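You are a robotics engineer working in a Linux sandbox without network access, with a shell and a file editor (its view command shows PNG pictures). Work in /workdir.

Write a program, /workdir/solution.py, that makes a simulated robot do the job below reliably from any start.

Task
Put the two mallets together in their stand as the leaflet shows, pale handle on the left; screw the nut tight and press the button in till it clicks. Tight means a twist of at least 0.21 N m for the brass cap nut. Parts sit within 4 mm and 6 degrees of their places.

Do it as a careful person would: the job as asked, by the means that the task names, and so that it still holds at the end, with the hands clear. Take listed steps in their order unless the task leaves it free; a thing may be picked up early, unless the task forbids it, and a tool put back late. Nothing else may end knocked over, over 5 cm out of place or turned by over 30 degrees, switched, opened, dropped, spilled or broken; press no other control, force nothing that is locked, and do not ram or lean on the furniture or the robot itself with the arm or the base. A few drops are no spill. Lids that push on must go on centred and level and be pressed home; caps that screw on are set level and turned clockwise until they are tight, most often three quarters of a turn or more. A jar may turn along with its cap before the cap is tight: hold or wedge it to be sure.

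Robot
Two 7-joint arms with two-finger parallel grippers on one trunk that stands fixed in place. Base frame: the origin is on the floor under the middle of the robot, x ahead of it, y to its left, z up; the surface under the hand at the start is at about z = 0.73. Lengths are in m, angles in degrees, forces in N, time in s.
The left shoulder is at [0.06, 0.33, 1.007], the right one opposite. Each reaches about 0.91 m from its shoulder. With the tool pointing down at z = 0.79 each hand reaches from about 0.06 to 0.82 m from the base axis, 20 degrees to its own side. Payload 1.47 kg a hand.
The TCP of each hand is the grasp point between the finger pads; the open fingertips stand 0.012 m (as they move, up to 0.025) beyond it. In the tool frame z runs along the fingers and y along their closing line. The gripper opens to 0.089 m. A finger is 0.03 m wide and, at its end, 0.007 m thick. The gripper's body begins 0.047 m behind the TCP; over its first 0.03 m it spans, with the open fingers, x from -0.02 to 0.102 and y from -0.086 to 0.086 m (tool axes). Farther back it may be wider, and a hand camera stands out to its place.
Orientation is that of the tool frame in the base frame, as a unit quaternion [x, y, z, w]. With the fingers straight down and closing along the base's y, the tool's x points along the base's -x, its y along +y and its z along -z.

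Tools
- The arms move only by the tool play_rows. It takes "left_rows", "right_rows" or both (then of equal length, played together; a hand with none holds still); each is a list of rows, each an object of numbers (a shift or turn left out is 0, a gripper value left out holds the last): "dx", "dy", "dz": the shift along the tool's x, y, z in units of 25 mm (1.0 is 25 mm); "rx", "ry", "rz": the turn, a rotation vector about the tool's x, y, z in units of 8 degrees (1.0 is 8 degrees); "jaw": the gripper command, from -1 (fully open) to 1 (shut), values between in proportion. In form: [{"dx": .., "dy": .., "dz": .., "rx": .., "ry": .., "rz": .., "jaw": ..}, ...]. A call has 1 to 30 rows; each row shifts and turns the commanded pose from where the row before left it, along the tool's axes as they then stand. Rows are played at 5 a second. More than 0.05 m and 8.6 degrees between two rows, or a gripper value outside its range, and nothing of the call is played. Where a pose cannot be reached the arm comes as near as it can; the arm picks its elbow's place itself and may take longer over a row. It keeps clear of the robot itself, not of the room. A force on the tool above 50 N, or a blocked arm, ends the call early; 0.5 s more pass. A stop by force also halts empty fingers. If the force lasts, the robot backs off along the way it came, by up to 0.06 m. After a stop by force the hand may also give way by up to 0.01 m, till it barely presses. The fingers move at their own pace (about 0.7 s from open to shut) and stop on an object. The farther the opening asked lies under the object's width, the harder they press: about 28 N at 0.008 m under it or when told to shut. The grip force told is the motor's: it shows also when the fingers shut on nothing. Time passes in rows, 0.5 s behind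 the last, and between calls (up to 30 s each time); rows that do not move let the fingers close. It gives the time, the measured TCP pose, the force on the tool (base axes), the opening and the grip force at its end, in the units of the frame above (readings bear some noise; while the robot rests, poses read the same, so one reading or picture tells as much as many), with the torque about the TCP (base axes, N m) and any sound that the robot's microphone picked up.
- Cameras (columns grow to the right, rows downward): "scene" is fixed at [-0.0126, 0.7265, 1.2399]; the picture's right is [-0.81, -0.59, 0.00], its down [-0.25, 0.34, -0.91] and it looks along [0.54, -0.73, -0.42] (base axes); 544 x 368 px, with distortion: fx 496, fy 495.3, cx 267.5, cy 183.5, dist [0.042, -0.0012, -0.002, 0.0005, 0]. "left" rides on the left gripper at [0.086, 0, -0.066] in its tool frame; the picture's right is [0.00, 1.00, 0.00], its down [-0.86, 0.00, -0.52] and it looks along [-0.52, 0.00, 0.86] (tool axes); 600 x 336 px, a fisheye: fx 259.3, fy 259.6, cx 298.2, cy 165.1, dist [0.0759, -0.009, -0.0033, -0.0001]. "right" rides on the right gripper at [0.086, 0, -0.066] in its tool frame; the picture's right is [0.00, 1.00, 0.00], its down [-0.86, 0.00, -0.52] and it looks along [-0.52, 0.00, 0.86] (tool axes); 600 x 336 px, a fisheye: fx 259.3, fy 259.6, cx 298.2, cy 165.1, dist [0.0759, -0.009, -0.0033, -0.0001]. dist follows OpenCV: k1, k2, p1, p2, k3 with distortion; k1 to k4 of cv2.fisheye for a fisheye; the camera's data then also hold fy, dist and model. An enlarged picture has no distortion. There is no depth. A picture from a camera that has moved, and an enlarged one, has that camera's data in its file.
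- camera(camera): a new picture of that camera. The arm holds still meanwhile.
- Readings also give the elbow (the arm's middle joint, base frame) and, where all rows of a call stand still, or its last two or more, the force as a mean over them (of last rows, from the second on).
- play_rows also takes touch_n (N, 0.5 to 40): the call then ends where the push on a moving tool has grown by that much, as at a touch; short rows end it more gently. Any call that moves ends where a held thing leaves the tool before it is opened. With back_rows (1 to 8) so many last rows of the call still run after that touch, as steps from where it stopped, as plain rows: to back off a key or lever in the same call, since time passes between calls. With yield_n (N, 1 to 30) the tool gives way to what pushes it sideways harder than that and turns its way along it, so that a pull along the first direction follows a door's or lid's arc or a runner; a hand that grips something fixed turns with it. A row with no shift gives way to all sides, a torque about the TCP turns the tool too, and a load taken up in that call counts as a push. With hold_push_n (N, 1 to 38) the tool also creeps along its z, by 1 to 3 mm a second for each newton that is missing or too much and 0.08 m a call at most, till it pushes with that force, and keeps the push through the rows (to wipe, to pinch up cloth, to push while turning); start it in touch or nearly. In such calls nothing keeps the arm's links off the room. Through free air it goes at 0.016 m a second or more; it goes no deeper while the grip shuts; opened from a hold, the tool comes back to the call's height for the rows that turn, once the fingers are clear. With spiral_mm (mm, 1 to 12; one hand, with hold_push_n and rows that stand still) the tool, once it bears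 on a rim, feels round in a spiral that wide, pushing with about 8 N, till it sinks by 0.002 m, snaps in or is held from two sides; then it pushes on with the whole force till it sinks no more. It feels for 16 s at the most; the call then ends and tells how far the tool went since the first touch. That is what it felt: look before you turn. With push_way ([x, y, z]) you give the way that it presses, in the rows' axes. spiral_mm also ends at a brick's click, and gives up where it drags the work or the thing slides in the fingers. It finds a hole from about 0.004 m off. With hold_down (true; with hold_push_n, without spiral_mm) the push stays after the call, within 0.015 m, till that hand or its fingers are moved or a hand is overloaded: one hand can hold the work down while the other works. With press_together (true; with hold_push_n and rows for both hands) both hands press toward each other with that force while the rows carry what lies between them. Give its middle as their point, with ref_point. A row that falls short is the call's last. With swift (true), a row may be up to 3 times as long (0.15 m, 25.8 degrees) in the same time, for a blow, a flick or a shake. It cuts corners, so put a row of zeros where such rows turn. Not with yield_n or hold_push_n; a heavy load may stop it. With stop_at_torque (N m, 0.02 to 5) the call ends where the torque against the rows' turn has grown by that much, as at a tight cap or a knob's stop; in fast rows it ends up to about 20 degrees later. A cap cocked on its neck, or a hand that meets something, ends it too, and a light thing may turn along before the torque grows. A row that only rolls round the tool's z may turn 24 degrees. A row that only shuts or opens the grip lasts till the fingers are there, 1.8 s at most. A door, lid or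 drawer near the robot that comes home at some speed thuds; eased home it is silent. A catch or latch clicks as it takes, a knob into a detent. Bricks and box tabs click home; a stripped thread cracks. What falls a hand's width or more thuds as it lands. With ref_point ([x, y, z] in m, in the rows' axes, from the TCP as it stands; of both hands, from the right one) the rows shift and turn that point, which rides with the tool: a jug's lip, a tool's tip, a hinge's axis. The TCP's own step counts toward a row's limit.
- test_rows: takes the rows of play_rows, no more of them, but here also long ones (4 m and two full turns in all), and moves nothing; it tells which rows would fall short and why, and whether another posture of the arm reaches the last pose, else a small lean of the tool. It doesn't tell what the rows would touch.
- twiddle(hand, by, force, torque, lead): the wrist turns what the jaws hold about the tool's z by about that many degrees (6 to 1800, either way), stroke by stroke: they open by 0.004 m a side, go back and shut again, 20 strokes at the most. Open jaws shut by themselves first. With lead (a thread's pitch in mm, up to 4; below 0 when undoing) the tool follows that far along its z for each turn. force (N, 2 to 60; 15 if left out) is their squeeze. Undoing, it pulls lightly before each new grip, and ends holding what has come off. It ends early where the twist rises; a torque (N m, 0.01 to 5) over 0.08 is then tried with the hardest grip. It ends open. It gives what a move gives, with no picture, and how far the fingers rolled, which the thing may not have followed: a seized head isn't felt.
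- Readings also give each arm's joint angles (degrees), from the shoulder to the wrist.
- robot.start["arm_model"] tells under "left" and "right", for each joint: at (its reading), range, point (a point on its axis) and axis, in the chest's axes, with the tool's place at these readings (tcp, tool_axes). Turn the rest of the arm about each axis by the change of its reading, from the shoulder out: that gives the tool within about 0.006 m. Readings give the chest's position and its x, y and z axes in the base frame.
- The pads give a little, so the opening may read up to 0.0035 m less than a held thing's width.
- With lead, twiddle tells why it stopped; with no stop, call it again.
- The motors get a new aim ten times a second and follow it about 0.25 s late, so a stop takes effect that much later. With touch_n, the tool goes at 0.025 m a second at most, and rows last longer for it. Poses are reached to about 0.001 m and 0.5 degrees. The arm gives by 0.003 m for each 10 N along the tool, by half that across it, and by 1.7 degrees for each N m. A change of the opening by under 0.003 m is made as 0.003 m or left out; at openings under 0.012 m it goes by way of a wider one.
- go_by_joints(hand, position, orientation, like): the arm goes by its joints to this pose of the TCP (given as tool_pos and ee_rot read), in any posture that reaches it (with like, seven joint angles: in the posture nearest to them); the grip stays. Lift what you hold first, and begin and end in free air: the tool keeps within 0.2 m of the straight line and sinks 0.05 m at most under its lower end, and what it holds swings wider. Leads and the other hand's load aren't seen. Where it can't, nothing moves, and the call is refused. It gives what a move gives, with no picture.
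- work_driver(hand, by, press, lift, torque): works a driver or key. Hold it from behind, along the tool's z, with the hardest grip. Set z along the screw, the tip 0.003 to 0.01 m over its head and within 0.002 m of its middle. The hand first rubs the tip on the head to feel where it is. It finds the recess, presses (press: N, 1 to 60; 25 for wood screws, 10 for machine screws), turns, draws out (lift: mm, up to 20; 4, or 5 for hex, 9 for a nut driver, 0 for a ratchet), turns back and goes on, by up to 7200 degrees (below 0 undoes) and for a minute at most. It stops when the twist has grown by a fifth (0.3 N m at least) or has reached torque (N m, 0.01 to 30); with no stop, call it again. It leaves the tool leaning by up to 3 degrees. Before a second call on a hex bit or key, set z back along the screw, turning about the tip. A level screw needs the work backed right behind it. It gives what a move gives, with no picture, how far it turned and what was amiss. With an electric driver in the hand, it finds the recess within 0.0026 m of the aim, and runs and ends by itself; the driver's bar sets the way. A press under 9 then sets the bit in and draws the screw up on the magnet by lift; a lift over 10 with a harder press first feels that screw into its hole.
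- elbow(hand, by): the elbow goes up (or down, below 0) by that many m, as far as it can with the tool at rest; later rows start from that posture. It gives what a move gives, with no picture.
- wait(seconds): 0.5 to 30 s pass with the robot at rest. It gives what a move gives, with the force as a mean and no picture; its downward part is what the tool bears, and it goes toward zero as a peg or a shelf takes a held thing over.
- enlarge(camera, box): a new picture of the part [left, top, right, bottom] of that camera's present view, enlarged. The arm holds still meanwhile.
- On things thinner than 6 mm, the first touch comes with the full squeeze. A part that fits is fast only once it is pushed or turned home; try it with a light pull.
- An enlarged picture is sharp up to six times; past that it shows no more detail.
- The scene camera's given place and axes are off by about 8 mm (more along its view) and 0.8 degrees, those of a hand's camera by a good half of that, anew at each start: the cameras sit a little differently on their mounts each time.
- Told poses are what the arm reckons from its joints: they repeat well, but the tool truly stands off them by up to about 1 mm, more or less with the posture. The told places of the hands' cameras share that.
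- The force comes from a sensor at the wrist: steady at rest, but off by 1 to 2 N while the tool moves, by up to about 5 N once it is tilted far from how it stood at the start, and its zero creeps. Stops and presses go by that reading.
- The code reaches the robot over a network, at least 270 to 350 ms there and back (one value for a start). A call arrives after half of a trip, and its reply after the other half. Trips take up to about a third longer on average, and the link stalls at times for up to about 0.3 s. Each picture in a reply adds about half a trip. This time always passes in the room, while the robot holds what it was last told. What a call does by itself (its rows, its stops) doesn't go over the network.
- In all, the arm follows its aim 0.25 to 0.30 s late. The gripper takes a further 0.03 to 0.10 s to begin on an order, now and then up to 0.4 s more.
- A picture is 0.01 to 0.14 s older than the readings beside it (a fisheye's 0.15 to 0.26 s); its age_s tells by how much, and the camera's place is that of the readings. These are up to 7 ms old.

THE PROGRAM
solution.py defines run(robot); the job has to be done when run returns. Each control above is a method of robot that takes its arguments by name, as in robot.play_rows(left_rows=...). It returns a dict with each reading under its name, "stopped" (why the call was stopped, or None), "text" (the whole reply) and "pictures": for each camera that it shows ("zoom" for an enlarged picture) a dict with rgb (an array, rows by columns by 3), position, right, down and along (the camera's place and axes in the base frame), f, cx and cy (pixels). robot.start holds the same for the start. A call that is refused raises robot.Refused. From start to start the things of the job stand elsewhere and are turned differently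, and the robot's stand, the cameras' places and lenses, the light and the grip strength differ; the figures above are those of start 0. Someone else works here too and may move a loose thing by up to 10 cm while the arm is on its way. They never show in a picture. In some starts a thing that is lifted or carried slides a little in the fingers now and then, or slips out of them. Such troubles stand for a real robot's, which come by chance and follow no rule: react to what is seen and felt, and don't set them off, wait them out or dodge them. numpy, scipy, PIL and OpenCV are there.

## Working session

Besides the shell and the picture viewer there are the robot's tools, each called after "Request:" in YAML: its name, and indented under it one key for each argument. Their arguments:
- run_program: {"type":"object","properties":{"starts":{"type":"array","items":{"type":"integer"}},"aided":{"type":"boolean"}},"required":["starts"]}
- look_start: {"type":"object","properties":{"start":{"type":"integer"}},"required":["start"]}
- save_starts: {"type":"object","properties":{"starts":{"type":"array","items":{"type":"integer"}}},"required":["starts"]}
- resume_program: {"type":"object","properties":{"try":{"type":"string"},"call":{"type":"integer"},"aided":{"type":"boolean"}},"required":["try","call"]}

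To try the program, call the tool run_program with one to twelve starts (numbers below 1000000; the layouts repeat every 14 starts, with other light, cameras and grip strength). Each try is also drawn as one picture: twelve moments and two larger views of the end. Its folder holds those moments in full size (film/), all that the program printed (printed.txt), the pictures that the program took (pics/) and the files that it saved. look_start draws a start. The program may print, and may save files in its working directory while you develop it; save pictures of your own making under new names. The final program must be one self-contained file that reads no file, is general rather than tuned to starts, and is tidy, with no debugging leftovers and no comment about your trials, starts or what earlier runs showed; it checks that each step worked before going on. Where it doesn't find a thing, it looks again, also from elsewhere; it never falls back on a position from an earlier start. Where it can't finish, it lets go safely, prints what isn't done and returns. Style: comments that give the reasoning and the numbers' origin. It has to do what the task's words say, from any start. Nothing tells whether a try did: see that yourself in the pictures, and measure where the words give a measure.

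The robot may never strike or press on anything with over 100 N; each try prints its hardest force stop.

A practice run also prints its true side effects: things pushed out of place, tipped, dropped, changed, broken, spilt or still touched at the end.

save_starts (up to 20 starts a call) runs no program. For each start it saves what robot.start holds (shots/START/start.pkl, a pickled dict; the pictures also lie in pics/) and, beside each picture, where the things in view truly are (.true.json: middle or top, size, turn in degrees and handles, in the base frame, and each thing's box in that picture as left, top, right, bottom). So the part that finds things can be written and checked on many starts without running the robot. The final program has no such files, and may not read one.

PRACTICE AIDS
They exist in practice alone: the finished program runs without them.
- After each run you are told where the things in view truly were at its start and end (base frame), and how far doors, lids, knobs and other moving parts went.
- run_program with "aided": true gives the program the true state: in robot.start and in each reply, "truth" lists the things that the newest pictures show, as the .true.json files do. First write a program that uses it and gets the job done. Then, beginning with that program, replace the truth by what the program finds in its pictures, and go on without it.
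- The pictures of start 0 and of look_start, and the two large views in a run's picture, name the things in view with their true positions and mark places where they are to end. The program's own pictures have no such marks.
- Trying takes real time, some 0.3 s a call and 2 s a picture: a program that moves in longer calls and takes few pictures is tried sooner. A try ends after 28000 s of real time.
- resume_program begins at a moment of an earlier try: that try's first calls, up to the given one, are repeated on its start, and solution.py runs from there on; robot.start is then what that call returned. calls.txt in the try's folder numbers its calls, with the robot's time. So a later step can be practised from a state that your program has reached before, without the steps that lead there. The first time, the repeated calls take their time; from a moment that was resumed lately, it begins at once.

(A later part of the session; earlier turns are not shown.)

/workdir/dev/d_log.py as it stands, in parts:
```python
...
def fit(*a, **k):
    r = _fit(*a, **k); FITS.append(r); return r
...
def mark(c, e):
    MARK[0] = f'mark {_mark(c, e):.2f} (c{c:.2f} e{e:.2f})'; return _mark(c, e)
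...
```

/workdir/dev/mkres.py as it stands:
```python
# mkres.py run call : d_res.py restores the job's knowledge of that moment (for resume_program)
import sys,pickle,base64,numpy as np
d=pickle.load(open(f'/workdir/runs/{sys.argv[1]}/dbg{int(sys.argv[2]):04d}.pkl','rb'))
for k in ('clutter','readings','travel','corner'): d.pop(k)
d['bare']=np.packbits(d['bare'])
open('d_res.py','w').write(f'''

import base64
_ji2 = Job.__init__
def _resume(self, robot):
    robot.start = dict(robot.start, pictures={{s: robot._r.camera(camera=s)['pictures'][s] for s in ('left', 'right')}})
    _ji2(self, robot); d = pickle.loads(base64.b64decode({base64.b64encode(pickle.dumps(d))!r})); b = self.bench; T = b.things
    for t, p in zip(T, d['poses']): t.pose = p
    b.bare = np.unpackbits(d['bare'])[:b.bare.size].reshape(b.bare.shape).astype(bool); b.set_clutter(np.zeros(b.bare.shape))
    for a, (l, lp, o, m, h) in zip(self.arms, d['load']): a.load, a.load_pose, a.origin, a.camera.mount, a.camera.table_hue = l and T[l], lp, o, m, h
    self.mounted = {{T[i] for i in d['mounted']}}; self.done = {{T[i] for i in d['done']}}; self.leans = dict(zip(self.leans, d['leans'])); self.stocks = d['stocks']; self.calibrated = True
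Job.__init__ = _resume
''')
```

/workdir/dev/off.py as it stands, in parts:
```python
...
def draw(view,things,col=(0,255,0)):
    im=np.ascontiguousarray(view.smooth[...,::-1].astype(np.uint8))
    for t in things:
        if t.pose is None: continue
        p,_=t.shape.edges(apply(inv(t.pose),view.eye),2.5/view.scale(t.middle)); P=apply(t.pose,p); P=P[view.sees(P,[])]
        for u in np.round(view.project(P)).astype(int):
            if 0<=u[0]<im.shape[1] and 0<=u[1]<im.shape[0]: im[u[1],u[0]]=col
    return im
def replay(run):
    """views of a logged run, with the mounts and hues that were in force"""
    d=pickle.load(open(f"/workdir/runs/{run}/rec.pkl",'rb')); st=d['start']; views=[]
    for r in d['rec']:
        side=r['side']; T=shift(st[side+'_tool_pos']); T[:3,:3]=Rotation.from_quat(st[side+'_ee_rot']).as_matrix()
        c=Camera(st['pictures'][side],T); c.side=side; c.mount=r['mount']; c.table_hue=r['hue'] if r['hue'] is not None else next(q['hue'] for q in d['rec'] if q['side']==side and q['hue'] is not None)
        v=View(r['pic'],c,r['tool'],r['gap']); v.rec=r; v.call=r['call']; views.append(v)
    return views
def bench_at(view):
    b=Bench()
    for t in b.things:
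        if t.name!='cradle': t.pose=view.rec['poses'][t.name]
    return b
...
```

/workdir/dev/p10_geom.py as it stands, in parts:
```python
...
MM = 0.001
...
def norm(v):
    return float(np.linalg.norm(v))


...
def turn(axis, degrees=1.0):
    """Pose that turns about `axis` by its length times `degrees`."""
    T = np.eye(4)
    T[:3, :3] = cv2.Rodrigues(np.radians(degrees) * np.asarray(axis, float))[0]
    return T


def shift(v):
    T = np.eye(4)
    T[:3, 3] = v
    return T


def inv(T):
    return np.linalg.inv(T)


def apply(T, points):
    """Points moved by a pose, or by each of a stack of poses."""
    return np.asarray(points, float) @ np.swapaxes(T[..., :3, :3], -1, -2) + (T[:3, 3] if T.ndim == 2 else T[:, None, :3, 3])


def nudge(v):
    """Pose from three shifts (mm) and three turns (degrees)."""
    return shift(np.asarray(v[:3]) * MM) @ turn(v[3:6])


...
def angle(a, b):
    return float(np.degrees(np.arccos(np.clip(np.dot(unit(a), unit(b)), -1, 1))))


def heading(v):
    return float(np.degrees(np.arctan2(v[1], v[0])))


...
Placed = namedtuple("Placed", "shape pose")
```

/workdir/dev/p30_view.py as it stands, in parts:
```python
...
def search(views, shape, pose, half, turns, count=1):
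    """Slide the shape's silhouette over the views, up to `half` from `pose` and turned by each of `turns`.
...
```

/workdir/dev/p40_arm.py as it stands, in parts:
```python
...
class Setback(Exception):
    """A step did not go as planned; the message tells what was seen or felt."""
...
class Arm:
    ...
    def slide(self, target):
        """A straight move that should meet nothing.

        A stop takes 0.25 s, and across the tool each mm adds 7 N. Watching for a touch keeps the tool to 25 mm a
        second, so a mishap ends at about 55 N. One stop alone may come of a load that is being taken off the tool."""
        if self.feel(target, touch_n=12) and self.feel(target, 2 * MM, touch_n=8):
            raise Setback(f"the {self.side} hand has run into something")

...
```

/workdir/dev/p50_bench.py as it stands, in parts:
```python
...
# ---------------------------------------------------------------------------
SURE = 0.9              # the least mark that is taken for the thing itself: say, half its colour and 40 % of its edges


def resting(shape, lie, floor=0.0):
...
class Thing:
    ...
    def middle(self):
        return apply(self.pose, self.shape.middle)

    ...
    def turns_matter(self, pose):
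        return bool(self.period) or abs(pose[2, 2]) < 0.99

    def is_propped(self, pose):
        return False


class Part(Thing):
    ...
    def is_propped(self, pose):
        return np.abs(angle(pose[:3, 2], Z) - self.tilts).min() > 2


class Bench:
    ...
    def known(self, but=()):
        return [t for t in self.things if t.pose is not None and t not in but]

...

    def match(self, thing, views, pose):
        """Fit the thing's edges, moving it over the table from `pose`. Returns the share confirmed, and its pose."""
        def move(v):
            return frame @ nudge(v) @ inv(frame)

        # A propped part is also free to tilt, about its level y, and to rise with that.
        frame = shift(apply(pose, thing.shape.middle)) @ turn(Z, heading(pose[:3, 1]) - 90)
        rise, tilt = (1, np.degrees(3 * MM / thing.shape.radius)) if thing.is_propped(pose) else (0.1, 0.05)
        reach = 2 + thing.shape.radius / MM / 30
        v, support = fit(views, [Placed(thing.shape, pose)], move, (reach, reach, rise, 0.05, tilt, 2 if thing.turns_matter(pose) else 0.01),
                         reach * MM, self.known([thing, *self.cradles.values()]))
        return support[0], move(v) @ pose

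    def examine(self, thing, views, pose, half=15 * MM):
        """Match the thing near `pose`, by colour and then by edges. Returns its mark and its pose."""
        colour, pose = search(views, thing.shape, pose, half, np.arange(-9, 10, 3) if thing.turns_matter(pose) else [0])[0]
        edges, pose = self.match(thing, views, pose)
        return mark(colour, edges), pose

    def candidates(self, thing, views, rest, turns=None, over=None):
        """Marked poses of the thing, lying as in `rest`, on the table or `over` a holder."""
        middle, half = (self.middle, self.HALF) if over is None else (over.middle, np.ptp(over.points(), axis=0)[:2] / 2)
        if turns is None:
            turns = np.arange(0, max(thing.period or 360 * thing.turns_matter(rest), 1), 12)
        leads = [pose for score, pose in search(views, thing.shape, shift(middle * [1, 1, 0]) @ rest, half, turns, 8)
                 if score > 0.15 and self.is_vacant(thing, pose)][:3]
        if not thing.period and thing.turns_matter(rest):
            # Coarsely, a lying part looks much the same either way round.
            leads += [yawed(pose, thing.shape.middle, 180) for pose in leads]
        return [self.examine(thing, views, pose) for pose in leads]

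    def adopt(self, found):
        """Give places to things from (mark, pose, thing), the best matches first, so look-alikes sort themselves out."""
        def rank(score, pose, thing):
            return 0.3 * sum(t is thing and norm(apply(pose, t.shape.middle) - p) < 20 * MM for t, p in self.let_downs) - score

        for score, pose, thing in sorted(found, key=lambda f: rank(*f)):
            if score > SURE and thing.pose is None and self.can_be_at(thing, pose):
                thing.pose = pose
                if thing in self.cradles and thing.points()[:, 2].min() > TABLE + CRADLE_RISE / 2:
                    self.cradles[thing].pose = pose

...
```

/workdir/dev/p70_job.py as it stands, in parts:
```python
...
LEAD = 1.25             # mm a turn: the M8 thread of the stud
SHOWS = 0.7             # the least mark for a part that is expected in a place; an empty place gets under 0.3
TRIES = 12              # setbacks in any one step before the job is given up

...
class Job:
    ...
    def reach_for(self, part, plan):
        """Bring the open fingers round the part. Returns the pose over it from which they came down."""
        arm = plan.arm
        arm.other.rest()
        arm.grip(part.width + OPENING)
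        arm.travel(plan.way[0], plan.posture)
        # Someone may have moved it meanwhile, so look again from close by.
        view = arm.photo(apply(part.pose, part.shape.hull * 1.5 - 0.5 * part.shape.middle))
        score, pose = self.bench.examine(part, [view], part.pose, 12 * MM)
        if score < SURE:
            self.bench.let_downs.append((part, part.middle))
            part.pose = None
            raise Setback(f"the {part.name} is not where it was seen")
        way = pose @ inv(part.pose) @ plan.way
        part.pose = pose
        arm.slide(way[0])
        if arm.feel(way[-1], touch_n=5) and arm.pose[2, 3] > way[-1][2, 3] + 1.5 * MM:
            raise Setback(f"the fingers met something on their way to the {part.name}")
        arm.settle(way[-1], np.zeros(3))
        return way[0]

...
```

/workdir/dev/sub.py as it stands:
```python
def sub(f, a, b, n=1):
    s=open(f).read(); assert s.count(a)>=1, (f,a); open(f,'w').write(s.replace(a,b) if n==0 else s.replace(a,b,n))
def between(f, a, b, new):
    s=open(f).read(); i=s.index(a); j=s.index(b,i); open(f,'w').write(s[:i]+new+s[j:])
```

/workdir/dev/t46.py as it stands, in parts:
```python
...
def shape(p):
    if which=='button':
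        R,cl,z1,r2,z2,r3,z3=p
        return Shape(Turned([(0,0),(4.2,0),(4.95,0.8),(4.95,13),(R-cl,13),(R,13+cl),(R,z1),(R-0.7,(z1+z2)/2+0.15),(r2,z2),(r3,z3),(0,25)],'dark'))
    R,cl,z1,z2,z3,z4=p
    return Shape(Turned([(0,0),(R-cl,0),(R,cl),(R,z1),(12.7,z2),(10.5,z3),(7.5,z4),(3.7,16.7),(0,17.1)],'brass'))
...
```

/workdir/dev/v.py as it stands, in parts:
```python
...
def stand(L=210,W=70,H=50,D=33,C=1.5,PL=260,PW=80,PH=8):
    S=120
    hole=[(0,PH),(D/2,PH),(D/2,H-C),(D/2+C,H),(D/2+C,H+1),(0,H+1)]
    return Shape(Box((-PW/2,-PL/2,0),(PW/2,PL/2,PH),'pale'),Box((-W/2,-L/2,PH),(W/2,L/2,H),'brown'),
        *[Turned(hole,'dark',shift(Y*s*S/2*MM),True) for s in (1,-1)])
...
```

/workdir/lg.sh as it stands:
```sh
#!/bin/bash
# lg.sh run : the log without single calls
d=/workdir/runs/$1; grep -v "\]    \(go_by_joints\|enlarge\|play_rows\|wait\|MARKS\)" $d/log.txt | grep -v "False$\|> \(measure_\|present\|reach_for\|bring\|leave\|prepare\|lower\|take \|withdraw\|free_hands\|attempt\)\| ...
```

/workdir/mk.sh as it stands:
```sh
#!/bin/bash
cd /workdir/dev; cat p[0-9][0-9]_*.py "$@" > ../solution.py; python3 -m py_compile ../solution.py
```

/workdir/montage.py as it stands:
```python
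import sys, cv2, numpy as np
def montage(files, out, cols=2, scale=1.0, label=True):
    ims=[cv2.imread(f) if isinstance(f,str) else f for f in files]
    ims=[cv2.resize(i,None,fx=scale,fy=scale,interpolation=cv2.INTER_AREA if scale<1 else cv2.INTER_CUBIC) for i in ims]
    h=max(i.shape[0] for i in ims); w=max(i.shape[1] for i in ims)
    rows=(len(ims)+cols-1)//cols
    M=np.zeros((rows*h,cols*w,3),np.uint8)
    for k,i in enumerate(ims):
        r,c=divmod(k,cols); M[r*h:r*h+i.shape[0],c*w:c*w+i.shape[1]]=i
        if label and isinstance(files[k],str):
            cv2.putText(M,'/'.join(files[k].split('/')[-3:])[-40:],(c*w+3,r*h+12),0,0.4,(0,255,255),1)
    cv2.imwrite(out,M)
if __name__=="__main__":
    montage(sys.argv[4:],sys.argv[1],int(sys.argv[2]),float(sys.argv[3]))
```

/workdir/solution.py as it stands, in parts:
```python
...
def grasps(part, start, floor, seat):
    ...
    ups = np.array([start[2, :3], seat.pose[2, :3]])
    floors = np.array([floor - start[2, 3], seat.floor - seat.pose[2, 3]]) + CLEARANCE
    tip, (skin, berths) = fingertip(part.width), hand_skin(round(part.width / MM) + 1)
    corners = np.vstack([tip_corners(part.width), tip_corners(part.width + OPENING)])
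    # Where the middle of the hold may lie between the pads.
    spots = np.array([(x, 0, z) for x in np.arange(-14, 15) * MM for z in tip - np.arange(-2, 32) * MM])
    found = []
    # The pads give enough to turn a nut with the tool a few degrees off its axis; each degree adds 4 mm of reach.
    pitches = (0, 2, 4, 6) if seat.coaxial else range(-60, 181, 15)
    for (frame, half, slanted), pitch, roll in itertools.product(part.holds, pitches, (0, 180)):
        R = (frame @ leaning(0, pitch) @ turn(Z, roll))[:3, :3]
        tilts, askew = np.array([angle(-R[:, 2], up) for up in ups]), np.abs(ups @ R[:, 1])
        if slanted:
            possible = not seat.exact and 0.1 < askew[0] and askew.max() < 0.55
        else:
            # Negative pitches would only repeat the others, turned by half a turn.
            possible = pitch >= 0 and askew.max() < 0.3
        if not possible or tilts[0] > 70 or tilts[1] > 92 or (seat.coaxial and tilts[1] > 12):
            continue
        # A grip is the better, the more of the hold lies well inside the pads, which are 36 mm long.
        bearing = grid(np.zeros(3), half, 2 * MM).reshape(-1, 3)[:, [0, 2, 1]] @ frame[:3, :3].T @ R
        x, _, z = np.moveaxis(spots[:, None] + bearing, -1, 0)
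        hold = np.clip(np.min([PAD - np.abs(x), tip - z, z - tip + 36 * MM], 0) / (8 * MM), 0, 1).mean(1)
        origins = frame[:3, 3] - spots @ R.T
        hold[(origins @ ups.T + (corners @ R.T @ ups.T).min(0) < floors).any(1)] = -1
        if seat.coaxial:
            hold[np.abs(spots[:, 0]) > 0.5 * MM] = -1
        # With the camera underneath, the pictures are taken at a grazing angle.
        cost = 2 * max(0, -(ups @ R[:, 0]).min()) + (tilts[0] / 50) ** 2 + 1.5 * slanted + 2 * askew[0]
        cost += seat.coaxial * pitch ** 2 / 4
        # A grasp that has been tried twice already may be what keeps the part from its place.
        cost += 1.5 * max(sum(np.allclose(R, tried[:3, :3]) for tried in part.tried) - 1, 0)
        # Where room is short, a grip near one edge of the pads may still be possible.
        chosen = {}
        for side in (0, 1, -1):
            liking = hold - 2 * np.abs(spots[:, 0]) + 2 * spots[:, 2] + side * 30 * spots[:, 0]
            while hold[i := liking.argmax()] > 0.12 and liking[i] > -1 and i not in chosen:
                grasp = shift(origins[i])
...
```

```bash
cd /workdir; ./mk.sh d_log.py; sed -i 's/pitches = (0, 2, 4, 6) if seat.coaxial/pitches = (10,) if seat.coaxial/; s/seat.coaxial and tilts\[1\] > 12/seat.coaxial and tilts[1] > 18/; s/cost += seat.coaxial \* pitch \*\* 2 \/ 4/cost += 0/' solution.py; grep -n "coaxial" solution.py | cut -c1-140
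```

```text
1342:    def __init__(self, part, pose, rise=0.0, host=None, floor=None, top=0.0, exact=False, coaxial=False):
1344:        self.part, self.pose, self.rise, self.host, self.exact, self.coaxial = part, pose, rise, host, exact, coaxial
1386:    pitches = (10,) if seat.coaxial else range(-60, 181, 15)
1395:        if not possible or tilts[0] > 70 or tilts[1] > 92 or (seat.coaxial and tilts[1] > 18):
1403:        if seat.coaxial:
1557:                    7 * MM if part is bench.button else None, tip[2], exact=True, coaxial=part is bench.nut)
```

Request:
run_program:
  starts: [166,156]

```text
start 166: the program ran to its end; ended at 1335 s after 529 calls; force stops 0; side effects: none; picture: runs/043_start166/film.png
truly, at the start (base frame, m): pale studded handle middle [0.711, 0.357, 0.758], turned -83.0 degrees; brass ferrule middle [0.584, -0.062, 0.757], turned -96.0 degrees; dark tapered head middle [0.54, 0.102, 0.767], turned -89.0 degrees; brown bored handle middle [0.684, 0.424, 0.758], turned -83.0 degrees; brass ferrule middle [0.579, -0.111, 0.757], turned -96.0 degrees; pale cross head middle [0.837, -0.152, 0.753], turned -37.0 degrees; brass cap nut middle [0.575, -0.158, 0.758], turned -96.0 degrees; dark wooden button middle [0.81, -0.017, 0.742], turned -1.0 degrees; handle cradle middle [0.668, 0.387, 0.741], turned -83.0 degrees; fittings block middle [0.577, -0.133, 0.74], turned -96.0 degrees
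truly, at the end (base frame, m): pale studded handle middle [0.725, 0.23, 0.847], turned -120.0 degrees; brass ferrule middle [0.725, 0.23, 0.865], turned 53.0 degrees; dark tapered head middle [0.673, 0.469, 0.757], turned -109.0 degrees; brown bored handle middle [0.725, 0.11, 0.828], turned -105.0 degrees; brass ferrule middle [0.724, 0.11, 0.865], turned -15.0 degrees; pale cross head middle [0.837, -0.152, 0.753], turned -37.0 degrees; brass cap nut middle [0.575, -0.158, 0.758], turned -96.0 degrees; dark wooden button middle [0.81, -0.017, 0.742], turned -1.0 degrees; pale segment middle [0.575, -0.419, 0.741], turned -80.0 degrees; pale segment middle [0.575, -0.497, 0.741], turned -106.0 degrees; pale segment middle [0.647, -0.419, 0.741], turned -82.0 degrees; dark segment middle [0.575, -0.575, 0.741], turned -91.0 degrees; fittings block middle [0.577, -0.133, 0.74], turned -96.0 degrees; handle cradle middle [0.668, 0.385, 0.741], turned -83.0 degrees; red segment middle [0.647, -0.497, 0.741], turned -115.0 degrees
Setback: the dark head slipped out of the fingers.
Setback: no arm could take the dark head as it lay.
Setback: no arm could take the dark head as it lay.
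Setback: the dark head is not where it was seen.
Setback: the dark head is not where it was seen.
Setback: the dark head is not where it was seen.
Setback: the dark head is not where it was seen.
Setback: the dark head is not where it was seen.
Setback: the dark head is not where it was seen.
Setback: the dark head is not where it was seen.
Setback: the dark head is not where it was seen.
Setback: the dark head is not where it was seen.
Not done: dark head, cap nut, cross head, button.
calls 529 time 1334.5 cpu 398

start 156: the program ran to its end; ended at 1905 s after 748 calls; force stops 0; side effects: none; picture: runs/043_start156/film.png
truly, at the start (base frame, m): pale studded handle middle [0.67, 0.266, 0.758], turned -106.0 degrees; brass ferrule middle [0.599, -0.171, 0.757], turned -82.0 degrees; dark tapered head middle [0.612, 0.005, 0.767], turned -70.0 degrees; brown bored handle middle [0.671, 0.338, 0.758], turned -106.0 degrees; brass ferrule middle [0.606, -0.22, 0.757], turned -82.0 degrees; pale cross head middle [0.746, -0.287, 0.753], turned -54.0 degrees; brass cap nut middle [0.612, -0.267, 0.758], turned -82.0 degrees; dark wooden button middle [0.536, -0.437, 0.742], turned -2.0 degrees; fittings block middle [0.609, -0.242, 0.74], turned -82.0 degrees; handle cradle middle [0.642, 0.31, 0.741], turned -106.0 degrees; pale segment middle [0.525, -0.569, 0.741], turned -80.0 degrees; pale segment middle [0.597, -0.569, 0.741], turned -82.0 degrees
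truly, at the end (base frame, m): pale studded handle middle [0.674, 0.08, 0.847], turned -116.0 degrees; brass ferrule middle [0.675, 0.08, 0.865], turned 24.0 degrees; dark tapered head middle [0.674, 0.08, 0.909], turned -53.0 degrees; brown bored handle middle [0.675, -0.041, 0.828], turned -121.0 degrees; brass ferrule middle [0.674, -0.041, 0.865], turned -83.0 degrees; pale cross head middle [0.746, -0.287, 0.753], turned -54.0 degrees; brass cap nut middle [0.674, 0.08, 0.961], turned 171.0 degrees; dark wooden button middle [0.536, -0.437, 0.742], turned -2.0 degrees; pale segment middle [0.525, -0.569, 0.741], turned -80.0 degrees; fittings block middle [0.609, -0.242, 0.74], turned -82.0 degrees; handle cradle middle [0.642, 0.31, 0.741], turned -106.0 degrees; pale segment middle [0.597, -0.569, 0.741], turned -82.0 degrees
Setback: the nut did not get tight: the grip shut on nothing.
Setback: the nut did not get tight: the grip shut on nothing.
Setback: the nut did not get tight: the grip shut on nothing.
Setback: the nut did not get tight: the grip shut on nothing.
Setback: the nut did not get tight: the jaws are shut, and hold nothing.
Setback: the nut did not get tight: the grip shut on nothing.
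Setback: the nut did not get tight: the jaws are shut, and hold nothing.
Setback: the nut did not get tight: the jaws are shut, and hold nothing.
Setback: the nut did not get tight: it turns too hard, or the strokes slip, at about 0.01 N m.
Setback: the nut did not get tight: the grip shut on nothing.
Setback: the nut did not get tight: the grip shut on nothing.
Setback: the nut did not get tight: the grip shut on nothing.
Not done: cap nut, cross head, button.
calls 748 time 1904.8 cpu 238
```

```bash
cd /workdir; ./mk.sh; ./lg.sh 043_start166 210 | sed -n '/do dark head/,$p' | head -70; grep "twiddle" runs/043_start156/log.txt | head -8 | cut -c1-260; ls runs/043_start166 | tr '\n' ' '
```

```text
[141 336s] > do dark head
[141 336s] < prepare plan(0.43 left tilt 15 at [-12.9 -0. 52.4])
[145 347s] EXAMINE dark head mark 1.37 (c0.72 e0.66) moved [-0.1 -0.6 0.4] 
[154 366s] EVENT go_by_joints left [0.68 0.2537 1.0197] thud stopped (left hand): the held thing left the tool; the commanded pose 
[154 366s] < SETBACK present the dark head slipped out of the fingers
[156 369s] > inspect
[162 380s] STACK pale handle False mark 0.19 (c0.03 e0.28) [ 3.2 1.5 -0.1 0.5 -1.6 0. ] [0.46 0.85 0.28] [] lean [ 0.13 -0.02] 
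[162 380s] > unmount dark head
[163 380s] STACK pale handle True mark 1.32 (c0.60 e0.72) [ 0.3 0.9 -0.3 0.1 -0.2 -0. ] [0.63 0.72] [] lean [-0.2 -0.09] 
[164 380s] STACK brown handle True mark 1.29 (c0.57 e0.73) [-0.7 -0.1 -0.1 -0. -0. 0. ] [0.64 0.73] [] lean [-0.07 0.04] 
[164 380s] > take_stock
[182 419s] fittings block (([ 0.5775, -0.1329, 0.7398]), 84, 0, '')
[182 419s] pale handle (([0.7247, 0.2307, 0.8463]), 90, 0, '')
[182 419s] brown handle (([0.7239, 0.1098, 0.8276]), 90, 0, '')
[182 419s] first ferrule (([0.7247, 0.2307, 0.8643]), 90, 0, '')
[182 419s] second ferrule (([0.7238, 0.1099, 0.8646]), 90, 0, '')
[182 419s] dark head (([0.6776, 0.4722, 0.7553]), -97, 86, '')
[182 419s] cap nut (([ 0.5751, -0.1579, 0.7584]), 0, 0, '')
[182 419s] cross head (([ 0.8371, -0.1527, 0.7526]), 142, 0, '')
[182 419s] button (([ 0.8098, -0.0173, 0.7425]), 0, 0, '')
[182 419s] > do dark head
[182 419s] > detour dark head seat(dark head [0.7247 0.2307 0.8713]) <class 'contextlib.nullcontext'> inf
[182 419s] < prepare plan(inf None tilt False at False)
[182 419s] > draw_out dark head
[182 419s] > touch dark head [0.6739 0.4435 0.7837] [-0. -0.03 0. ]
[189 460s] < touch (left, [0.6739 0.4435 0.8386])
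[192 467s] < SETBACK do no arm could take the dark head as it lay
[194 470s] > inspect
[200 480s] STACK pale handle False mark 0.19 (c0.05 e0.17) [ 2. 0.1 3.4 -0.6 -3.1 0. ] [0.5 0.78 0.17] [] lean [-0.2 -0.09] 
[200 480s] > unmount dark head
[201 480s] STACK pale handle True mark 1.26 (c0.57 e0.69) [ 0.5 0.6 -0.3 -0. -0.5 0. ] [0.63 0.69] [] lean [-0.51 0.03] 
[202 480s] STACK brown handle True mark 1.36 (c0.61 e0.76) [-0.8 0. -0.1 -0.1 -0. -0. ] [0.68 0.76] [] lean [-0.08 0.12] 
[202 480s] > take_stock
[218 513s] fittings block (([ 0.5775, -0.1332, 0.7399]), 85, 0, '')
[218 513s] pale handle (([0.7244, 0.2306, 0.8463]), 90, 1, '')
[218 513s] brown handle (([0.7238, 0.1101, 0.8275]), 90, 0, '')
[218 513s] first ferrule (([0.7243, 0.2306, 0.8643]), 90, 1, '')
[218 513s] second ferrule (([0.7237, 0.1102, 0.8645]), 90, 0, '')
[218 513s] dark head (([0.6785, 0.4736, 0.7553]), -98, 86, '')
[218 513s] cap nut (([ 0.5753, -0.1579, 0.7584]), 0, 0, '')
[218 513s] cross head (([ 0.8372, -0.1523, 0.7525]), 142, 0, '')
[218 513s] button (([ 0.8098, -0.017 , 0.7425]), 0, 0, '')
[218 513s] > do dark head
[218 513s] > detour dark head seat(dark head [0.7242 0.2306 0.8713]) <class 'contextlib.nullcontext'> inf
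[218 513s] < prepare plan(inf None tilt False at False)
[218 513s] > draw_out dark head
[218 513s] > touch dark head [0.6746 0.4449 0.7837] [-0.026 -0.015 0. ]
[225 555s] < touch (left, [0.6746 0.4449 0.8386])
[228 562s] < SETBACK do no arm could take the dark head as it lay
[230 566s] > inspect
[231 567s] ROUTE left [-10. 31. -0. 94. 0. 55. 20.] [ 46. 38. -0. 125. 63. -78. -15.] 30 0.025 4 3.8s
[237 582s] STACK pale handle False mark 0.18 (c0.05 e0.18) [ 3. 2.2 -1.6 0.5 -1. 0. ] [0.47 0.86 0.18] [] lean [-0.51 0.03] 
[237 582s] > unmount dark head
[238 582s] STACK pale handle True mark 1.32 (c0.61 e0.71) [ 0.2 0.9 -0.2 0.1 -0.1 -0. ] [0.63 0.71] [] lean [-0.18 -0.09] 
[239 582s] STACK brown handle True mark 1.27 (c0.57 e0.71) [-0.6 0. -0. 0.1 -0. 0. ] [0.65 0.71] [] lean [-0.06 -0.06] 
[239 582s] > take_stock
[260 630s] fittings block (([ 0.5775, -0.1328, 0.7399]), 85, 0, '')
[260 630s] pale handle (([0.7246, 0.2307, 0.8464]), 90, 0, '')
[260 630s] brown handle (([0.7239, 0.1099, 0.8276]), 90, 0, '')
[260 630s] first ferrule (([0.7246, 0.2307, 0.8644]), 90, 0, '')
[260 630s] second ferrule (([0.7239, 0.1098, 0.8646]), 90, 0, '')
[260 630s] dark head (([0.6721, 0.4691, 0.7553]), -114, 86, '')
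[260 630s] cap nut (([ 0.575 , -0.1578, 0.7583]), 0, 0, '')
[260 630s] cross head (([ 0.8371, -0.1525, 0.7523]), 142, 0, '')
[260 630s] button (([ 0.8096, -0.0171, 0.7425]), 0, 0, '')
[260 630s] > do dark head
[260 630s] > detour dark head seat(dark head [0.7246 0.2307 0.8714]) <class 'contextlib.nullcontext'> inf
[260 630s] < detour (plan(6.02 left tilt 18 at [-45.3 -0. 24. ]), seat(dark head [0.5906 0.056 0.736 ]))
[263 656s] EXAMINE dark head mark 0.89 (c0.67 e0.30) moved [0.2 1.8 0.1] 
[263 656s] < SETBACK reach_for the dark head is not where it was seen
[215 511s cpu99]    twiddle left {'by': 360, 'force': 15, 'torque': 0.3, 'lead': np.float64(1.25)} [0.6738 0.0782 0.9945]  F [0.7, 0.5, 1.1] M [-0.06, 0.06, -0.02] gap 0.0 22.5 the grip shut on nothing  217.0
[267 628s cpu114]    twiddle left {'by': -120, 'force': 15, 'torque': 0.3, 'lead': np.float64(-1.25)} [0.6691 0.0796 0.9845]  F [-0.3, 0.2, -0.3] M [-0.02, -0.07, 0.01] gap 0.0448 0.0   -120.0
[268 648s cpu114]    twiddle left {'by': 480, 'force': 15, 'torque': 0.3, 'lead': np.float64(1.25)} [0.668  0.0798 0.993 ]  F [-0.6, 0.4, 0.5] M [-0.05, -0.03, -0.02] gap 0.0 22.0 the grip shut on nothing  204.0
[317 755s cpu126]    twiddle left {'by': -120, 'force': 15, 'torque': 0.3, 'lead': np.float64(-1.25)} [0.67   0.0811 0.9846]  F [-0.2, 0.3, 0.1] M [-0.03, -0.03, -0.02] gap 0.0452 0.0   -120.0
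[318 772s cpu126]    twiddle left {'by': 480, 'force': 15, 'torque': 0.3, 'lead': np.float64(1.25)} [0.6679 0.0804 0.9933]  F [-0.2, 0.0, 0.8] M [0.02, -0.04, -0.01] gap 0.0 21.4 the grip shut on nothing  40.0
[362 872s cpu137]    twiddle left {'by': -120, 'force': 15, 'torque': 0.3, 'lead': np.float64(-1.25)} [0.6705 0.0813 0.9844]  F [-0.3, -0.2, 0.1] M [0.03, -0.07, 0.0] gap 0.0452 0.1   -120.0
[363 892s cpu138]    twiddle left {'by': 480, 'force': 15, 'torque': 0.3, 'lead': np.float64(1.25)} [0.6698 0.0819 0.9931]  F [-0.5, 0.6, 1.2] M [-0.03, -0.05, -0.02] gap 0.0 22.7 the grip shut on nothing  231.0
[409 998s cpu149]    twiddle left {'by': -120, 'force': 15, 'torque': 0.3, 'lead': np.float64(-1.25)} [0.6719 0.0793 0.9799]  F [-0.5, -0.9, 3.6] M [0.03, -0.09, -0.01] gap 0.0468 0.9   -120.0
calls.txt dbg0154.pkl dbg0192.pkl dbg0228.pkl dbg0263.pkl dbg0293.pkl dbg0326.pkl dbg0360.pkl dbg0394.pkl dbg0428.pkl dbg0461.pkl dbg0489.pkl dbg0525.pkl film film.png log.txt ov0048.png ov0058.png ov0067.png ov0071.png ov0081.png ov0093.png ov0098.png ov0106.png ov0107.png ov0117.png ov0120.png ov0131.png ov0132.png ov0141.png ov0145.png ov0162.png ov0163.png ov0164.png ov0200.png ov0201.png ov0202.png ov0237.png ov0238.png ov0239.png ov0263.png ov0270.png ov0271.png ov0272.png ov0293.png ov0300.png ov0301.png ov0302.png ov0326.png ov0332.png ov0333.png ov0334.png ov0360.png ov0368.png ov0369.png ov0370.png ov0394.png ov0401.png ov0402.png ov0403.png ov0428.png ov0437.png ov0438.png ov0439.png ov0461.png ov0468.png ov0469.png ov0470.png ov0489.png ov0496.png ov0497.png ov0498.png ov0525.png pics printed.txt rec.pkl solution.py 
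```

View /workdir/runs/043_start166/film.png

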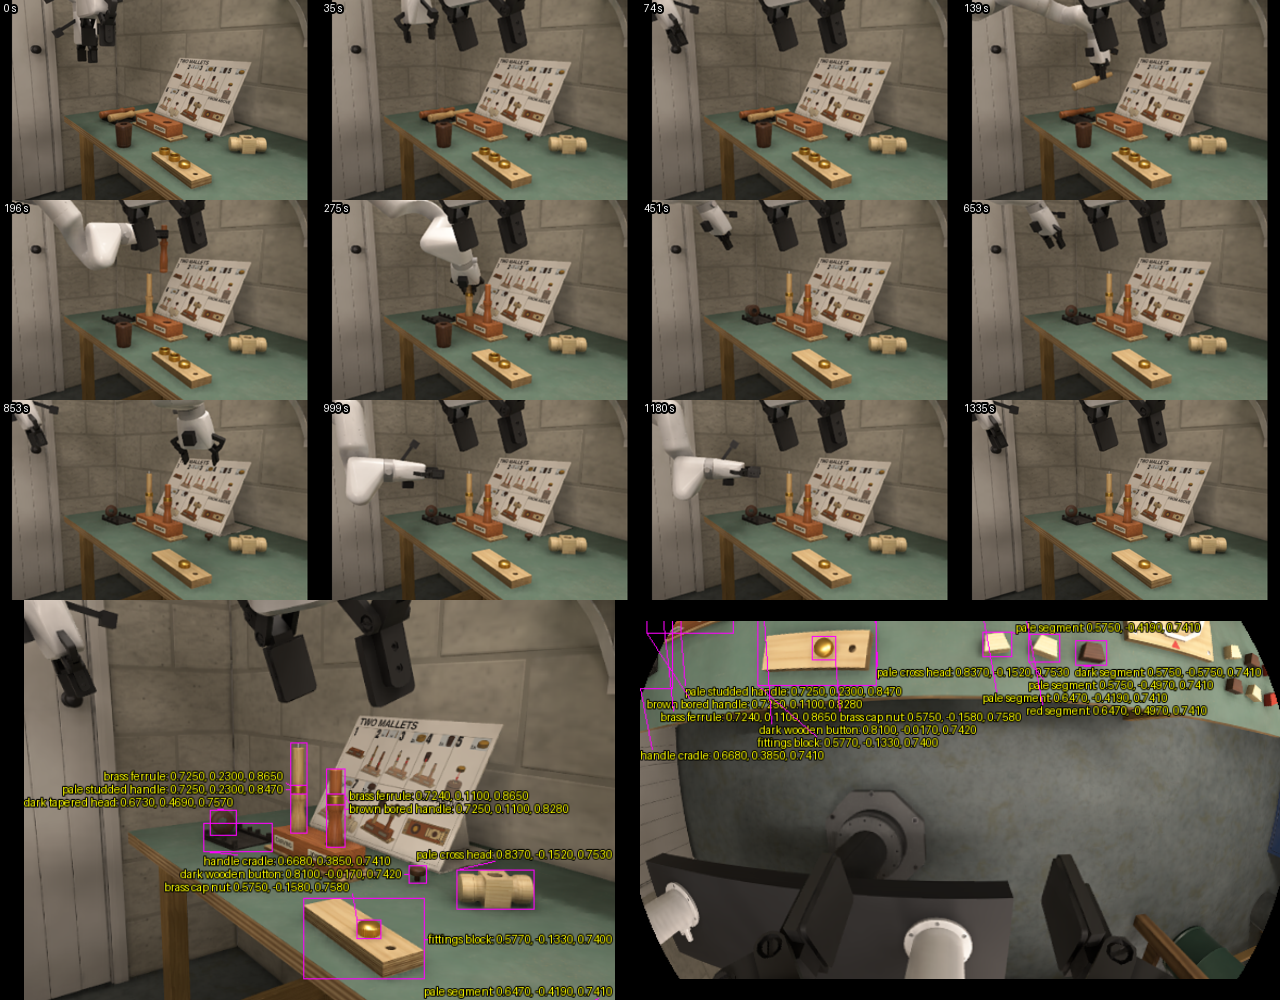

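```bash
cd /workdir; grep "EXAMINE dark\|  dark head \|< detour" runs/043_start166/log.txt | sed 's/np.float64//g; s/array//g; s/  */ /g' | cut -c1-150 | tail -28; python3 - <<'E'
import cv2,sys
sys.path.insert(0,'/workdir')
from montage import montage
ims=[cv2.resize(cv2.imread(f'/workdir/runs/043_start166/ov{n:04d}.png'),(420,420)) for n in (263,293,326)]
montage(ims,'/workdir/m.png',3)
E
```

```text
[218 513s cpu138] dark head (([0.6785, 0.4736, 0.7553]), -98, 86, '')
[260 630s cpu179] dark head (([0.6721, 0.4691, 0.7553]), -114, 86, '')
[260 630s cpu185] < detour (plan(6.02 left tilt 18 at [-45.3 -0. 24. ]), seat(dark head [0.5906 0.056 0.736 ]))
[263 656s cpu185] EXAMINE dark head mark 0.89 (c0.67 e0.30) moved [0.2 1.8 0.1] 
[290 706s cpu202] dark head (([0.6727, 0.4696, 0.7553]), -113, 86, '')
[290 706s cpu208] < detour (plan(6.08 left tilt 18 at [-45.3 -0. 24. ]), seat(dark head [0.5906 0.056 0.736 ]))
[293 732s cpu208] EXAMINE dark head mark 0.88 (c0.63 e0.31) moved [-0.1 1.7 -0.1] 
[323 787s cpu226] dark head (([0.6724, 0.4697, 0.7553]), -113, 86, '')
[323 787s cpu233] < detour (plan(7.48 left tilt 18 at [-45.3 -0. 24. ]), seat(dark head [0.5906 0.056 0.736 ]))
[326 812s cpu233] EXAMINE dark head mark 0.86 (c0.62 e0.29) moved [-0.1 0.8 0.2] 
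[354 866s cpu250] dark head (([0.6721, 0.4693, 0.7553]), -113, 86, '')
[354 866s cpu256] < detour (plan(7.94 left tilt 32 at [-38.3 -0. 29. ]), seat(dark head [0.5906 0.056 0.736 ]))
[360 897s cpu257] EXAMINE dark head mark 0.88 (c0.60 e0.32) moved [0.4 1.6 0. ] 
[389 955s cpu275] dark head (([0.6728, 0.47 , 0.7553]), -113, 86, '')
[389 955s cpu281] < detour (plan(7.86 left tilt 32 at [-38.3 -0. 29. ]), seat(dark head [0.5906 0.056 0.736 ]))
[394 984s cpu282] EXAMINE dark head mark 0.87 (c0.58 e0.33) moved [-0.3 0.5 0. ] 
[424 1041s cpu299] dark head (([0.6718, 0.4689, 0.7553]), -113, 86, '')
[424 1041s cpu305] < detour (plan(8.92 left tilt 38 at [-30.3 -0. 41.1]), seat(dark head [0.5906 0.056 0.736 ]))
[428 1067s cpu305] EXAMINE dark head mark 0.79 (c0.62 e0.25) moved [0.9 2.1 0.4] 
[457 1130s cpu331] dark head (([0.6726, 0.4687, 0.7553]), -113, 86, '')
[457 1130s cpu338] < detour (plan(8.96 left tilt 38 at [-30.3 -0. 41.1]), seat(dark head [0.5906 0.056 0.736 ]))
[461 1156s cpu338] EXAMINE dark head mark 0.79 (c0.63 e0.24) moved [0.1 2.5 0.4] 
[486 1206s cpu361] dark head (([0.6725, 0.4701, 0.7553]), -114, 86, '')
[486 1206s cpu368] < detour (plan(8.98 left tilt 18 at [-45.3 -0. 24. ]), seat(dark head [0.5906 0.056 0.736 ]))
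[489 1232s cpu368] EXAMINE dark head mark 0.89 (c0.65 e0.30) moved [ 0.1 0.8 -0.1] 
[519 1290s cpu388] dark head (([0.6723, 0.4695, 0.7553]), -113, 86, '')
[519 1290s cpu395] < detour (plan(9.43 left tilt 32 at [-38.3 -0. 29. ]), seat(dark head [0.5906 0.056 0.736 ]))
[525 1325s cpu397] EXAMINE dark head mark 0.87 (c0.56 e0.34) moved [0.2 1.2 0. ] 
```

View /workdir/m.png

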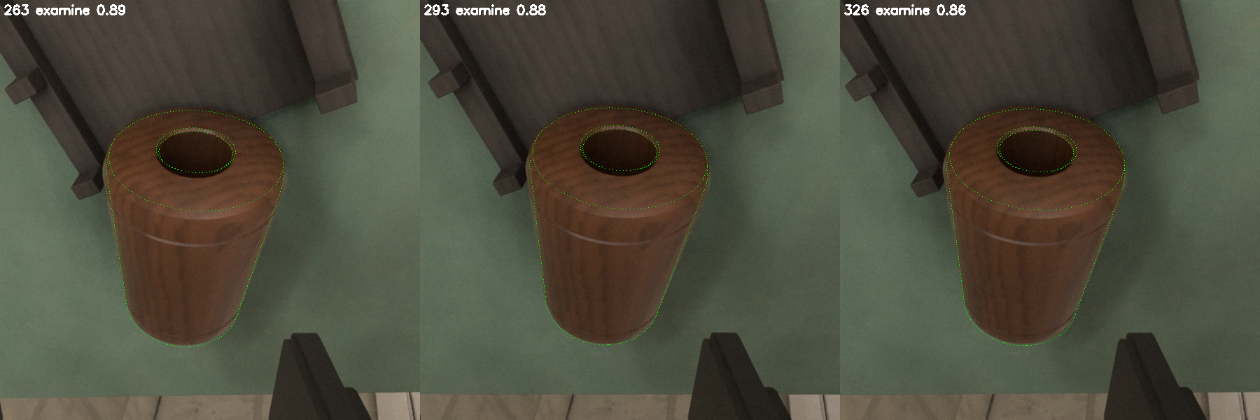

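```bash
cd /workdir/dev; cat > t51.py <<'E'
from off import *
V=replay('043_start166'); ims=[]
for call in (263,360,428):
    v=[v for v in V if v.call==call][-1]; b=bench_at(v); h=b.head
    s,p=b.examine(h,[v],h.pose,12*MM); print(call,round(s,2),apply(p,h.shape.middle),angle(p[:3,2],Z))
    ip=h.is_propped; h.is_propped=lambda p:True
    for k in range(3):
        s,p=b.examine(h,[v],p if k else h.pose,12*MM if k==0 else 3*MM); print('   free',round(s,2),apply(p,h.shape.middle),round(angle(p[:3,2],Z),1),round(heading(p[:3,2]),1),'low',apply(p,h.shape.hull)[:,2].min())
    h.pose=p; ims.append(cv2.resize(draw(v,[h]),(420,420)))
montage(ims,'/workdir/m.png',3)
print(h.tilts,[round(angle(T[:3,2],Z),1) for T in h.propped])
E
OMP_NUM_THREADS=1 timeout 560 python3 t51.py; cd ..; grep -h "EXAMINE" runs/0[34]*/log.txt | awk '{for(i=1;i<=NF;i++) if($i=="mark") m=$(i+1); if (m<1.15) print}' | sed 's/\[[0-9]* [0-9]*s cpu[0-9]*\] *//' | sort | cut -c1-110
```

```text
263 0.89 [0.6723 0.4709 0.7554] 85.92598218292989
   free 1.32 [0.6714 0.4694 0.7575] 82.5 -113.4 low 0.7306519577166481
   free 1.31 [0.6714 0.4693 0.7575] 82.5 -113.4 low 0.7306699556748741
   free 1.31 [0.6714 0.4693 0.7575] 82.5 -113.4 low 0.730670678880121
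360 0.88 [0.6725 0.4709 0.7553] 85.86640927921047
   free 1.25 [0.6715 0.4698 0.7575] 82.6 -113.5 low 0.7306648300225653
   free 1.26 [0.6715 0.4698 0.7575] 82.6 -113.5 low 0.730677838237437
   free 1.26 [0.6715 0.4698 0.7575] 82.6 -113.5 low 0.7306776001830356
428 0.79 [0.6728 0.4709 0.7556] 85.95594429716654
   free 1.25 [0.6718 0.4691 0.757 ] 82.5 -113.5 low 0.7300791927927592
   free 1.25 [0.6718 0.4691 0.757 ] 82.5 -113.5 low 0.730081587185194
   free 1.25 [0.6718 0.4691 0.757 ] 82.5 -113.5 low 0.7300823036537151
[  0  86 180] [10.3, 20.6, 30.9, 51.5, 61.8, 72.1, 92.7, 103.0, 113.3, 144.2, 154.6, 164.9]
EXAMINE button mark 0.61 (c0.54 e0.17) moved [-1.9 -7.  -0. ]  truth-err [  -2.6 -655.3    1.5] tilt 53
EXAMINE button mark 0.76 (c0.55 e0.26) moved [-9.9 -2.5 -0. ]  truth-err [0.1 0.5 2.9] tilt 53
EXAMINE button mark 0.89 (c0.66 e0.30) moved [ 1.4 -1.4 -0. ]  truth-err [ 2.6 -0.  -1.2] tilt 180
EXAMINE button mark 1.08 (c0.58 e0.51) moved [-0.7  0.2 -0.1] 
EXAMINE button mark 1.10 (c0.40 e0.76) moved [-0.  -0.3 -0.1] 
EXAMINE cross head mark 0.00 (c0.00 e0.05) moved [-13.1 -10.4  -0. ] 
EXAMINE cross head mark 0.05 (c0.01 e0.05) moved [13.6 12.8  0. ] 
EXAMINE dark head mark 0.79 (c0.62 e0.25) moved [0.9 2.1 0.4] 
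EXAMINE dark head mark 0.79 (c0.63 e0.24) moved [0.1 2.5 0.4] 
EXAMINE dark head mark 0.86 (c0.62 e0.29) moved [-0.1  0.8  0.2] 
EXAMINE dark head mark 0.87 (c0.56 e0.34) moved [0.2 1.2 0. ] 
EXAMINE dark head mark 0.87 (c0.58 e0.33) moved [-0.3  0.5  0. ] 
EXAMINE dark head mark 0.88 (c0.60 e0.32) moved [0.4 1.6 0. ] 
EXAMINE dark head mark 0.88 (c0.63 e0.31) moved [-0.1  1.7 -0.1] 
EXAMINE dark head mark 0.89 (c0.65 e0.30) moved [ 0.1  0.8 -0.1] 
EXAMINE dark head mark 0.89 (c0.67 e0.30) moved [0.2 1.8 0.1] 
EXAMINE dark head mark 0.99 (c0.72 e0.34) moved [0.8 0.4 0.4] 
```

```bash
cd /workdir/dev; cat > /tmp/e.py <<'E'
from sub import *
f='p50_bench.py'
between(f,'    def match(self, thing, views, pose):','    def candidates(self','''    def match(self, thing, views, pose, tipped=False):
        """Fit the thing's edges, moving it over the table from `pose`. Returns the share confirmed, and its pose."""
        def move(v):
            return frame @ nudge(v) @ inv(frame)

        # A propped part is also free to tilt, about its level y, and to rise with that; a `tipped` one any way.
        frame = shift(apply(pose, thing.shape.middle)) @ turn(Z, heading(pose[:3, 1]) - 90)
        rise, tilt = (1, np.degrees(3 * MM / thing.shape.radius)) if tipped or thing.is_propped(pose) else (0.1, 0.05)
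        reach = 2 + thing.shape.radius / MM / 30
        spread = (reach, reach, rise, tilt if tipped else 0.05, tilt, 2 if thing.turns_matter(pose) else 0.01)
        v, support = fit(views, [Placed(thing.shape, pose)], move, spread, reach * MM, self.known([thing, *self.cradles.values()]))
        return support[0], move(v) @ pose

    def examine(self, thing, views, pose, half=15 * MM, tipped=False):
        """Match the thing near `pose`, by colour and then by edges. Returns its mark and its pose."""
        colour, pose = search(views, thing.shape, pose, half, np.arange(-9, 10, 3) if thing.turns_matter(pose) else [0])[0]
        edges, pose = self.match(thing, views, pose, tipped)
        return mark(colour, edges), pose

    def doubts(self, thing, pose):
        """How often a closer look has failed to show the thing about there."""
        return sum(t is thing and norm(apply(pose, t.shape.middle) - place) < 20 * MM for t, place in self.let_downs)

    def confirm(self, part, view):
        """The part's pose as a close view shows it, or None if it is not there."""
        score, pose = self.examine(part, [view], part.pose, 12 * MM)
        if score < SURE:
            # One side may rest on something thin, such as the cradle's plate, which tips it by a few degrees.
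            score, pose = self.examine(part, [view], part.pose, 12 * MM, tipped=True)
        # Where a third search has found it in the same place again, it is expected there.
        if score >= (SURE if self.doubts(part, pose) < 2 else SHOWS):
            return pose
        self.let_downs.append((part, part.middle))
        return None

''')
between(f,'        def rank(score, pose, thing):','            if score > SURE and thing.pose is None','''        for score, pose, thing in sorted(found, key=lambda f: 0.3 * self.doubts(f[2], f[1]) - f[0]):
''')
sub(f,'''half its colour and 40 % of its edges
''','''half its colour and 40 % of its edges
SHOWS = 0.7             # the least mark for a part that is expected in a place; an empty place gets under 0.3
''')
f='p70_job.py'
sub(f,'''SHOWS = 0.7             # the least mark for a part that is expected in a place; an empty place gets under 0.3
''','')
between(f,'        score, pose = self.bench.examine(part, [view], part.pose, 12 * MM)','        arm.slide(way[0])','''        earlier, part.pose = part.pose, self.bench.confirm(part, view)
        if part.pose is None:
            raise Setback(f"the {part.name} is not where it was seen")
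        way = part.pose @ inv(earlier) @ plan.way
''')
sub('mkres.py',"    b.bare = np.unpackbits","    b.middle[0] = b.stand.middle[0]\n    b.bare = np.unpackbits")
E
PYTHONPATH=. python3 /tmp/e.py; grep -n "examine" d_log.py | cut -c1-240; grep -n "reach_for(" p70_job.py; sed -n '/def reach_for/,/def take(/p' p70_job.py
```

```text
115:_ex = Bench.examine
116:def _examine(self, thing, views, pose, *a):
119:        L('   EXAMINE', thing.name, MARK[0], 'moved', np.round((apply(r[1], thing.shape.middle) - apply(pose, thing.shape.middle)) * 1000, 1), tr(thing.name, apply(r[1], thing.shape.middle))); overlay(f'examine {r[0]:.2f}', [Placed(thin
121:Bench.examine = _examine
222:    def reach_for(self, part, plan):
242:        arm, above = plan.arm, self.reach_for(part, plan)
401:        self.reach_for(part, plan)
435:            self.reach_for(nut, plan)
    def reach_for(self, part, plan):
        """Bring the open fingers round the part. Returns the pose over it from which they came down."""
        arm = plan.arm
        arm.other.rest()
        arm.grip(part.width + OPENING)
        arm.travel(plan.way[0], plan.posture)
        # Someone may have moved it meanwhile, so look again from close by.
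        view = arm.photo(apply(part.pose, part.shape.hull * 1.5 - 0.5 * part.shape.middle))
        earlier, part.pose = part.pose, self.bench.confirm(part, view)
        if part.pose is None:
            raise Setback(f"the {part.name} is not where it was seen")
        way = part.pose @ inv(earlier) @ plan.way
        arm.slide(way[0])
        if arm.feel(way[-1], touch_n=5) and arm.pose[2, 3] > way[-1][2, 3] + 1.5 * MM:
            raise Setback(f"the fingers met something on their way to the {part.name}")
        arm.settle(way[-1], np.zeros(3))
        return way[0]

    def take(self, part, plan):
```

```bash
cd /workdir/dev; sed -i 's/def _examine(self, thing, views, pose, \*a):/def _examine(self, thing, views, pose, *a, **k):/' d_log.py; sed -n 116,118p d_log.py | cut -c1-200; sed -i '117s/\*a)/*a, **k)/' d_log.py; sed -n 117p d_log.py; python3 mkres.py 043_start166 228; ../mk.sh d_log.py d_res.py; sed -n 226,230p ../runs/043_start166/calls.txt | cut -c1-150
```

```text
def _examine(self, thing, views, pose, *a, **k):
    r = _ex(self, thing, views, pose, *a)
    if len(views) == 1 and isinstance(thing, Part):
    r = _ex(self, thing, views, pose, *a, **k)
226 558.6 s play_rows
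227 561.2 s play_rows
228 562.3 s play_rows
229 564.1 s wait
230 565.5 s play_rows
```

Request:
resume_program:
  try: "043_start166"
  call: 228

```text
start 166: the program ran to its end; ended at 1550 s after 303 calls; force stops 0; side effects: none; picture: runs/044_start166/film.png
truly, at the start (base frame, m): pale studded handle middle [0.711, 0.357, 0.758], turned -83.0 degrees; brass ferrule middle [0.584, -0.062, 0.757], turned -96.0 degrees; dark tapered head middle [0.54, 0.102, 0.767], turned -89.0 degrees; brown bored handle middle [0.684, 0.424, 0.758], turned -83.0 degrees; brass ferrule middle [0.579, -0.111, 0.757], turned -96.0 degrees; pale cross head middle [0.837, -0.152, 0.753], turned -37.0 degrees; brass cap nut middle [0.575, -0.158, 0.758], turned -96.0 degrees; dark wooden button middle [0.81, -0.017, 0.742], turned -1.0 degrees; handle cradle middle [0.668, 0.387, 0.741], turned -83.0 degrees; fittings block middle [0.577, -0.133, 0.74], turned -96.0 degrees
truly, at the end (base frame, m): pale studded handle middle [0.725, 0.23, 0.847], turned 54.0 degrees; brass ferrule middle [0.725, 0.23, 0.865], turned -133.0 degrees; dark tapered head middle [0.726, 0.23, 0.909], turned -150.0 degrees; brown bored handle middle [0.725, 0.11, 0.828], turned -105.0 degrees; brass ferrule middle [0.725, 0.11, 0.865], turned -15.0 degrees; pale cross head middle [0.725, 0.11, 0.895], turned 90.0 degrees; brass cap nut middle [0.726, 0.23, 0.955], turned 65.0 degrees; dark wooden button middle [0.725, 0.11, 0.918], turned 0.0 degrees; pale segment middle [0.575, -0.419, 0.741], turned -80.0 degrees; pale segment middle [0.575, -0.497, 0.741], turned -106.0 degrees; pale segment middle [0.647, -0.419, 0.741], turned -82.0 degrees; dark segment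 middle [0.575, -0.575, 0.741], turned -91.0 degrees; fittings block middle [0.577, -0.133, 0.74], turned -96.0 degrees; handle cradle middle [0.668, 0.385, 0.741], turned -83.0 degrees; red segment middle [0.647, -0.497, 0.741], turned -115.0 degrees
Setback: the dark head is not where it was seen.
Setback: the cross head slipped out of the fingers.
Both mallets stand assembled; the nut is tight, the button in.
calls 300 time 1549.4 cpu 155
```

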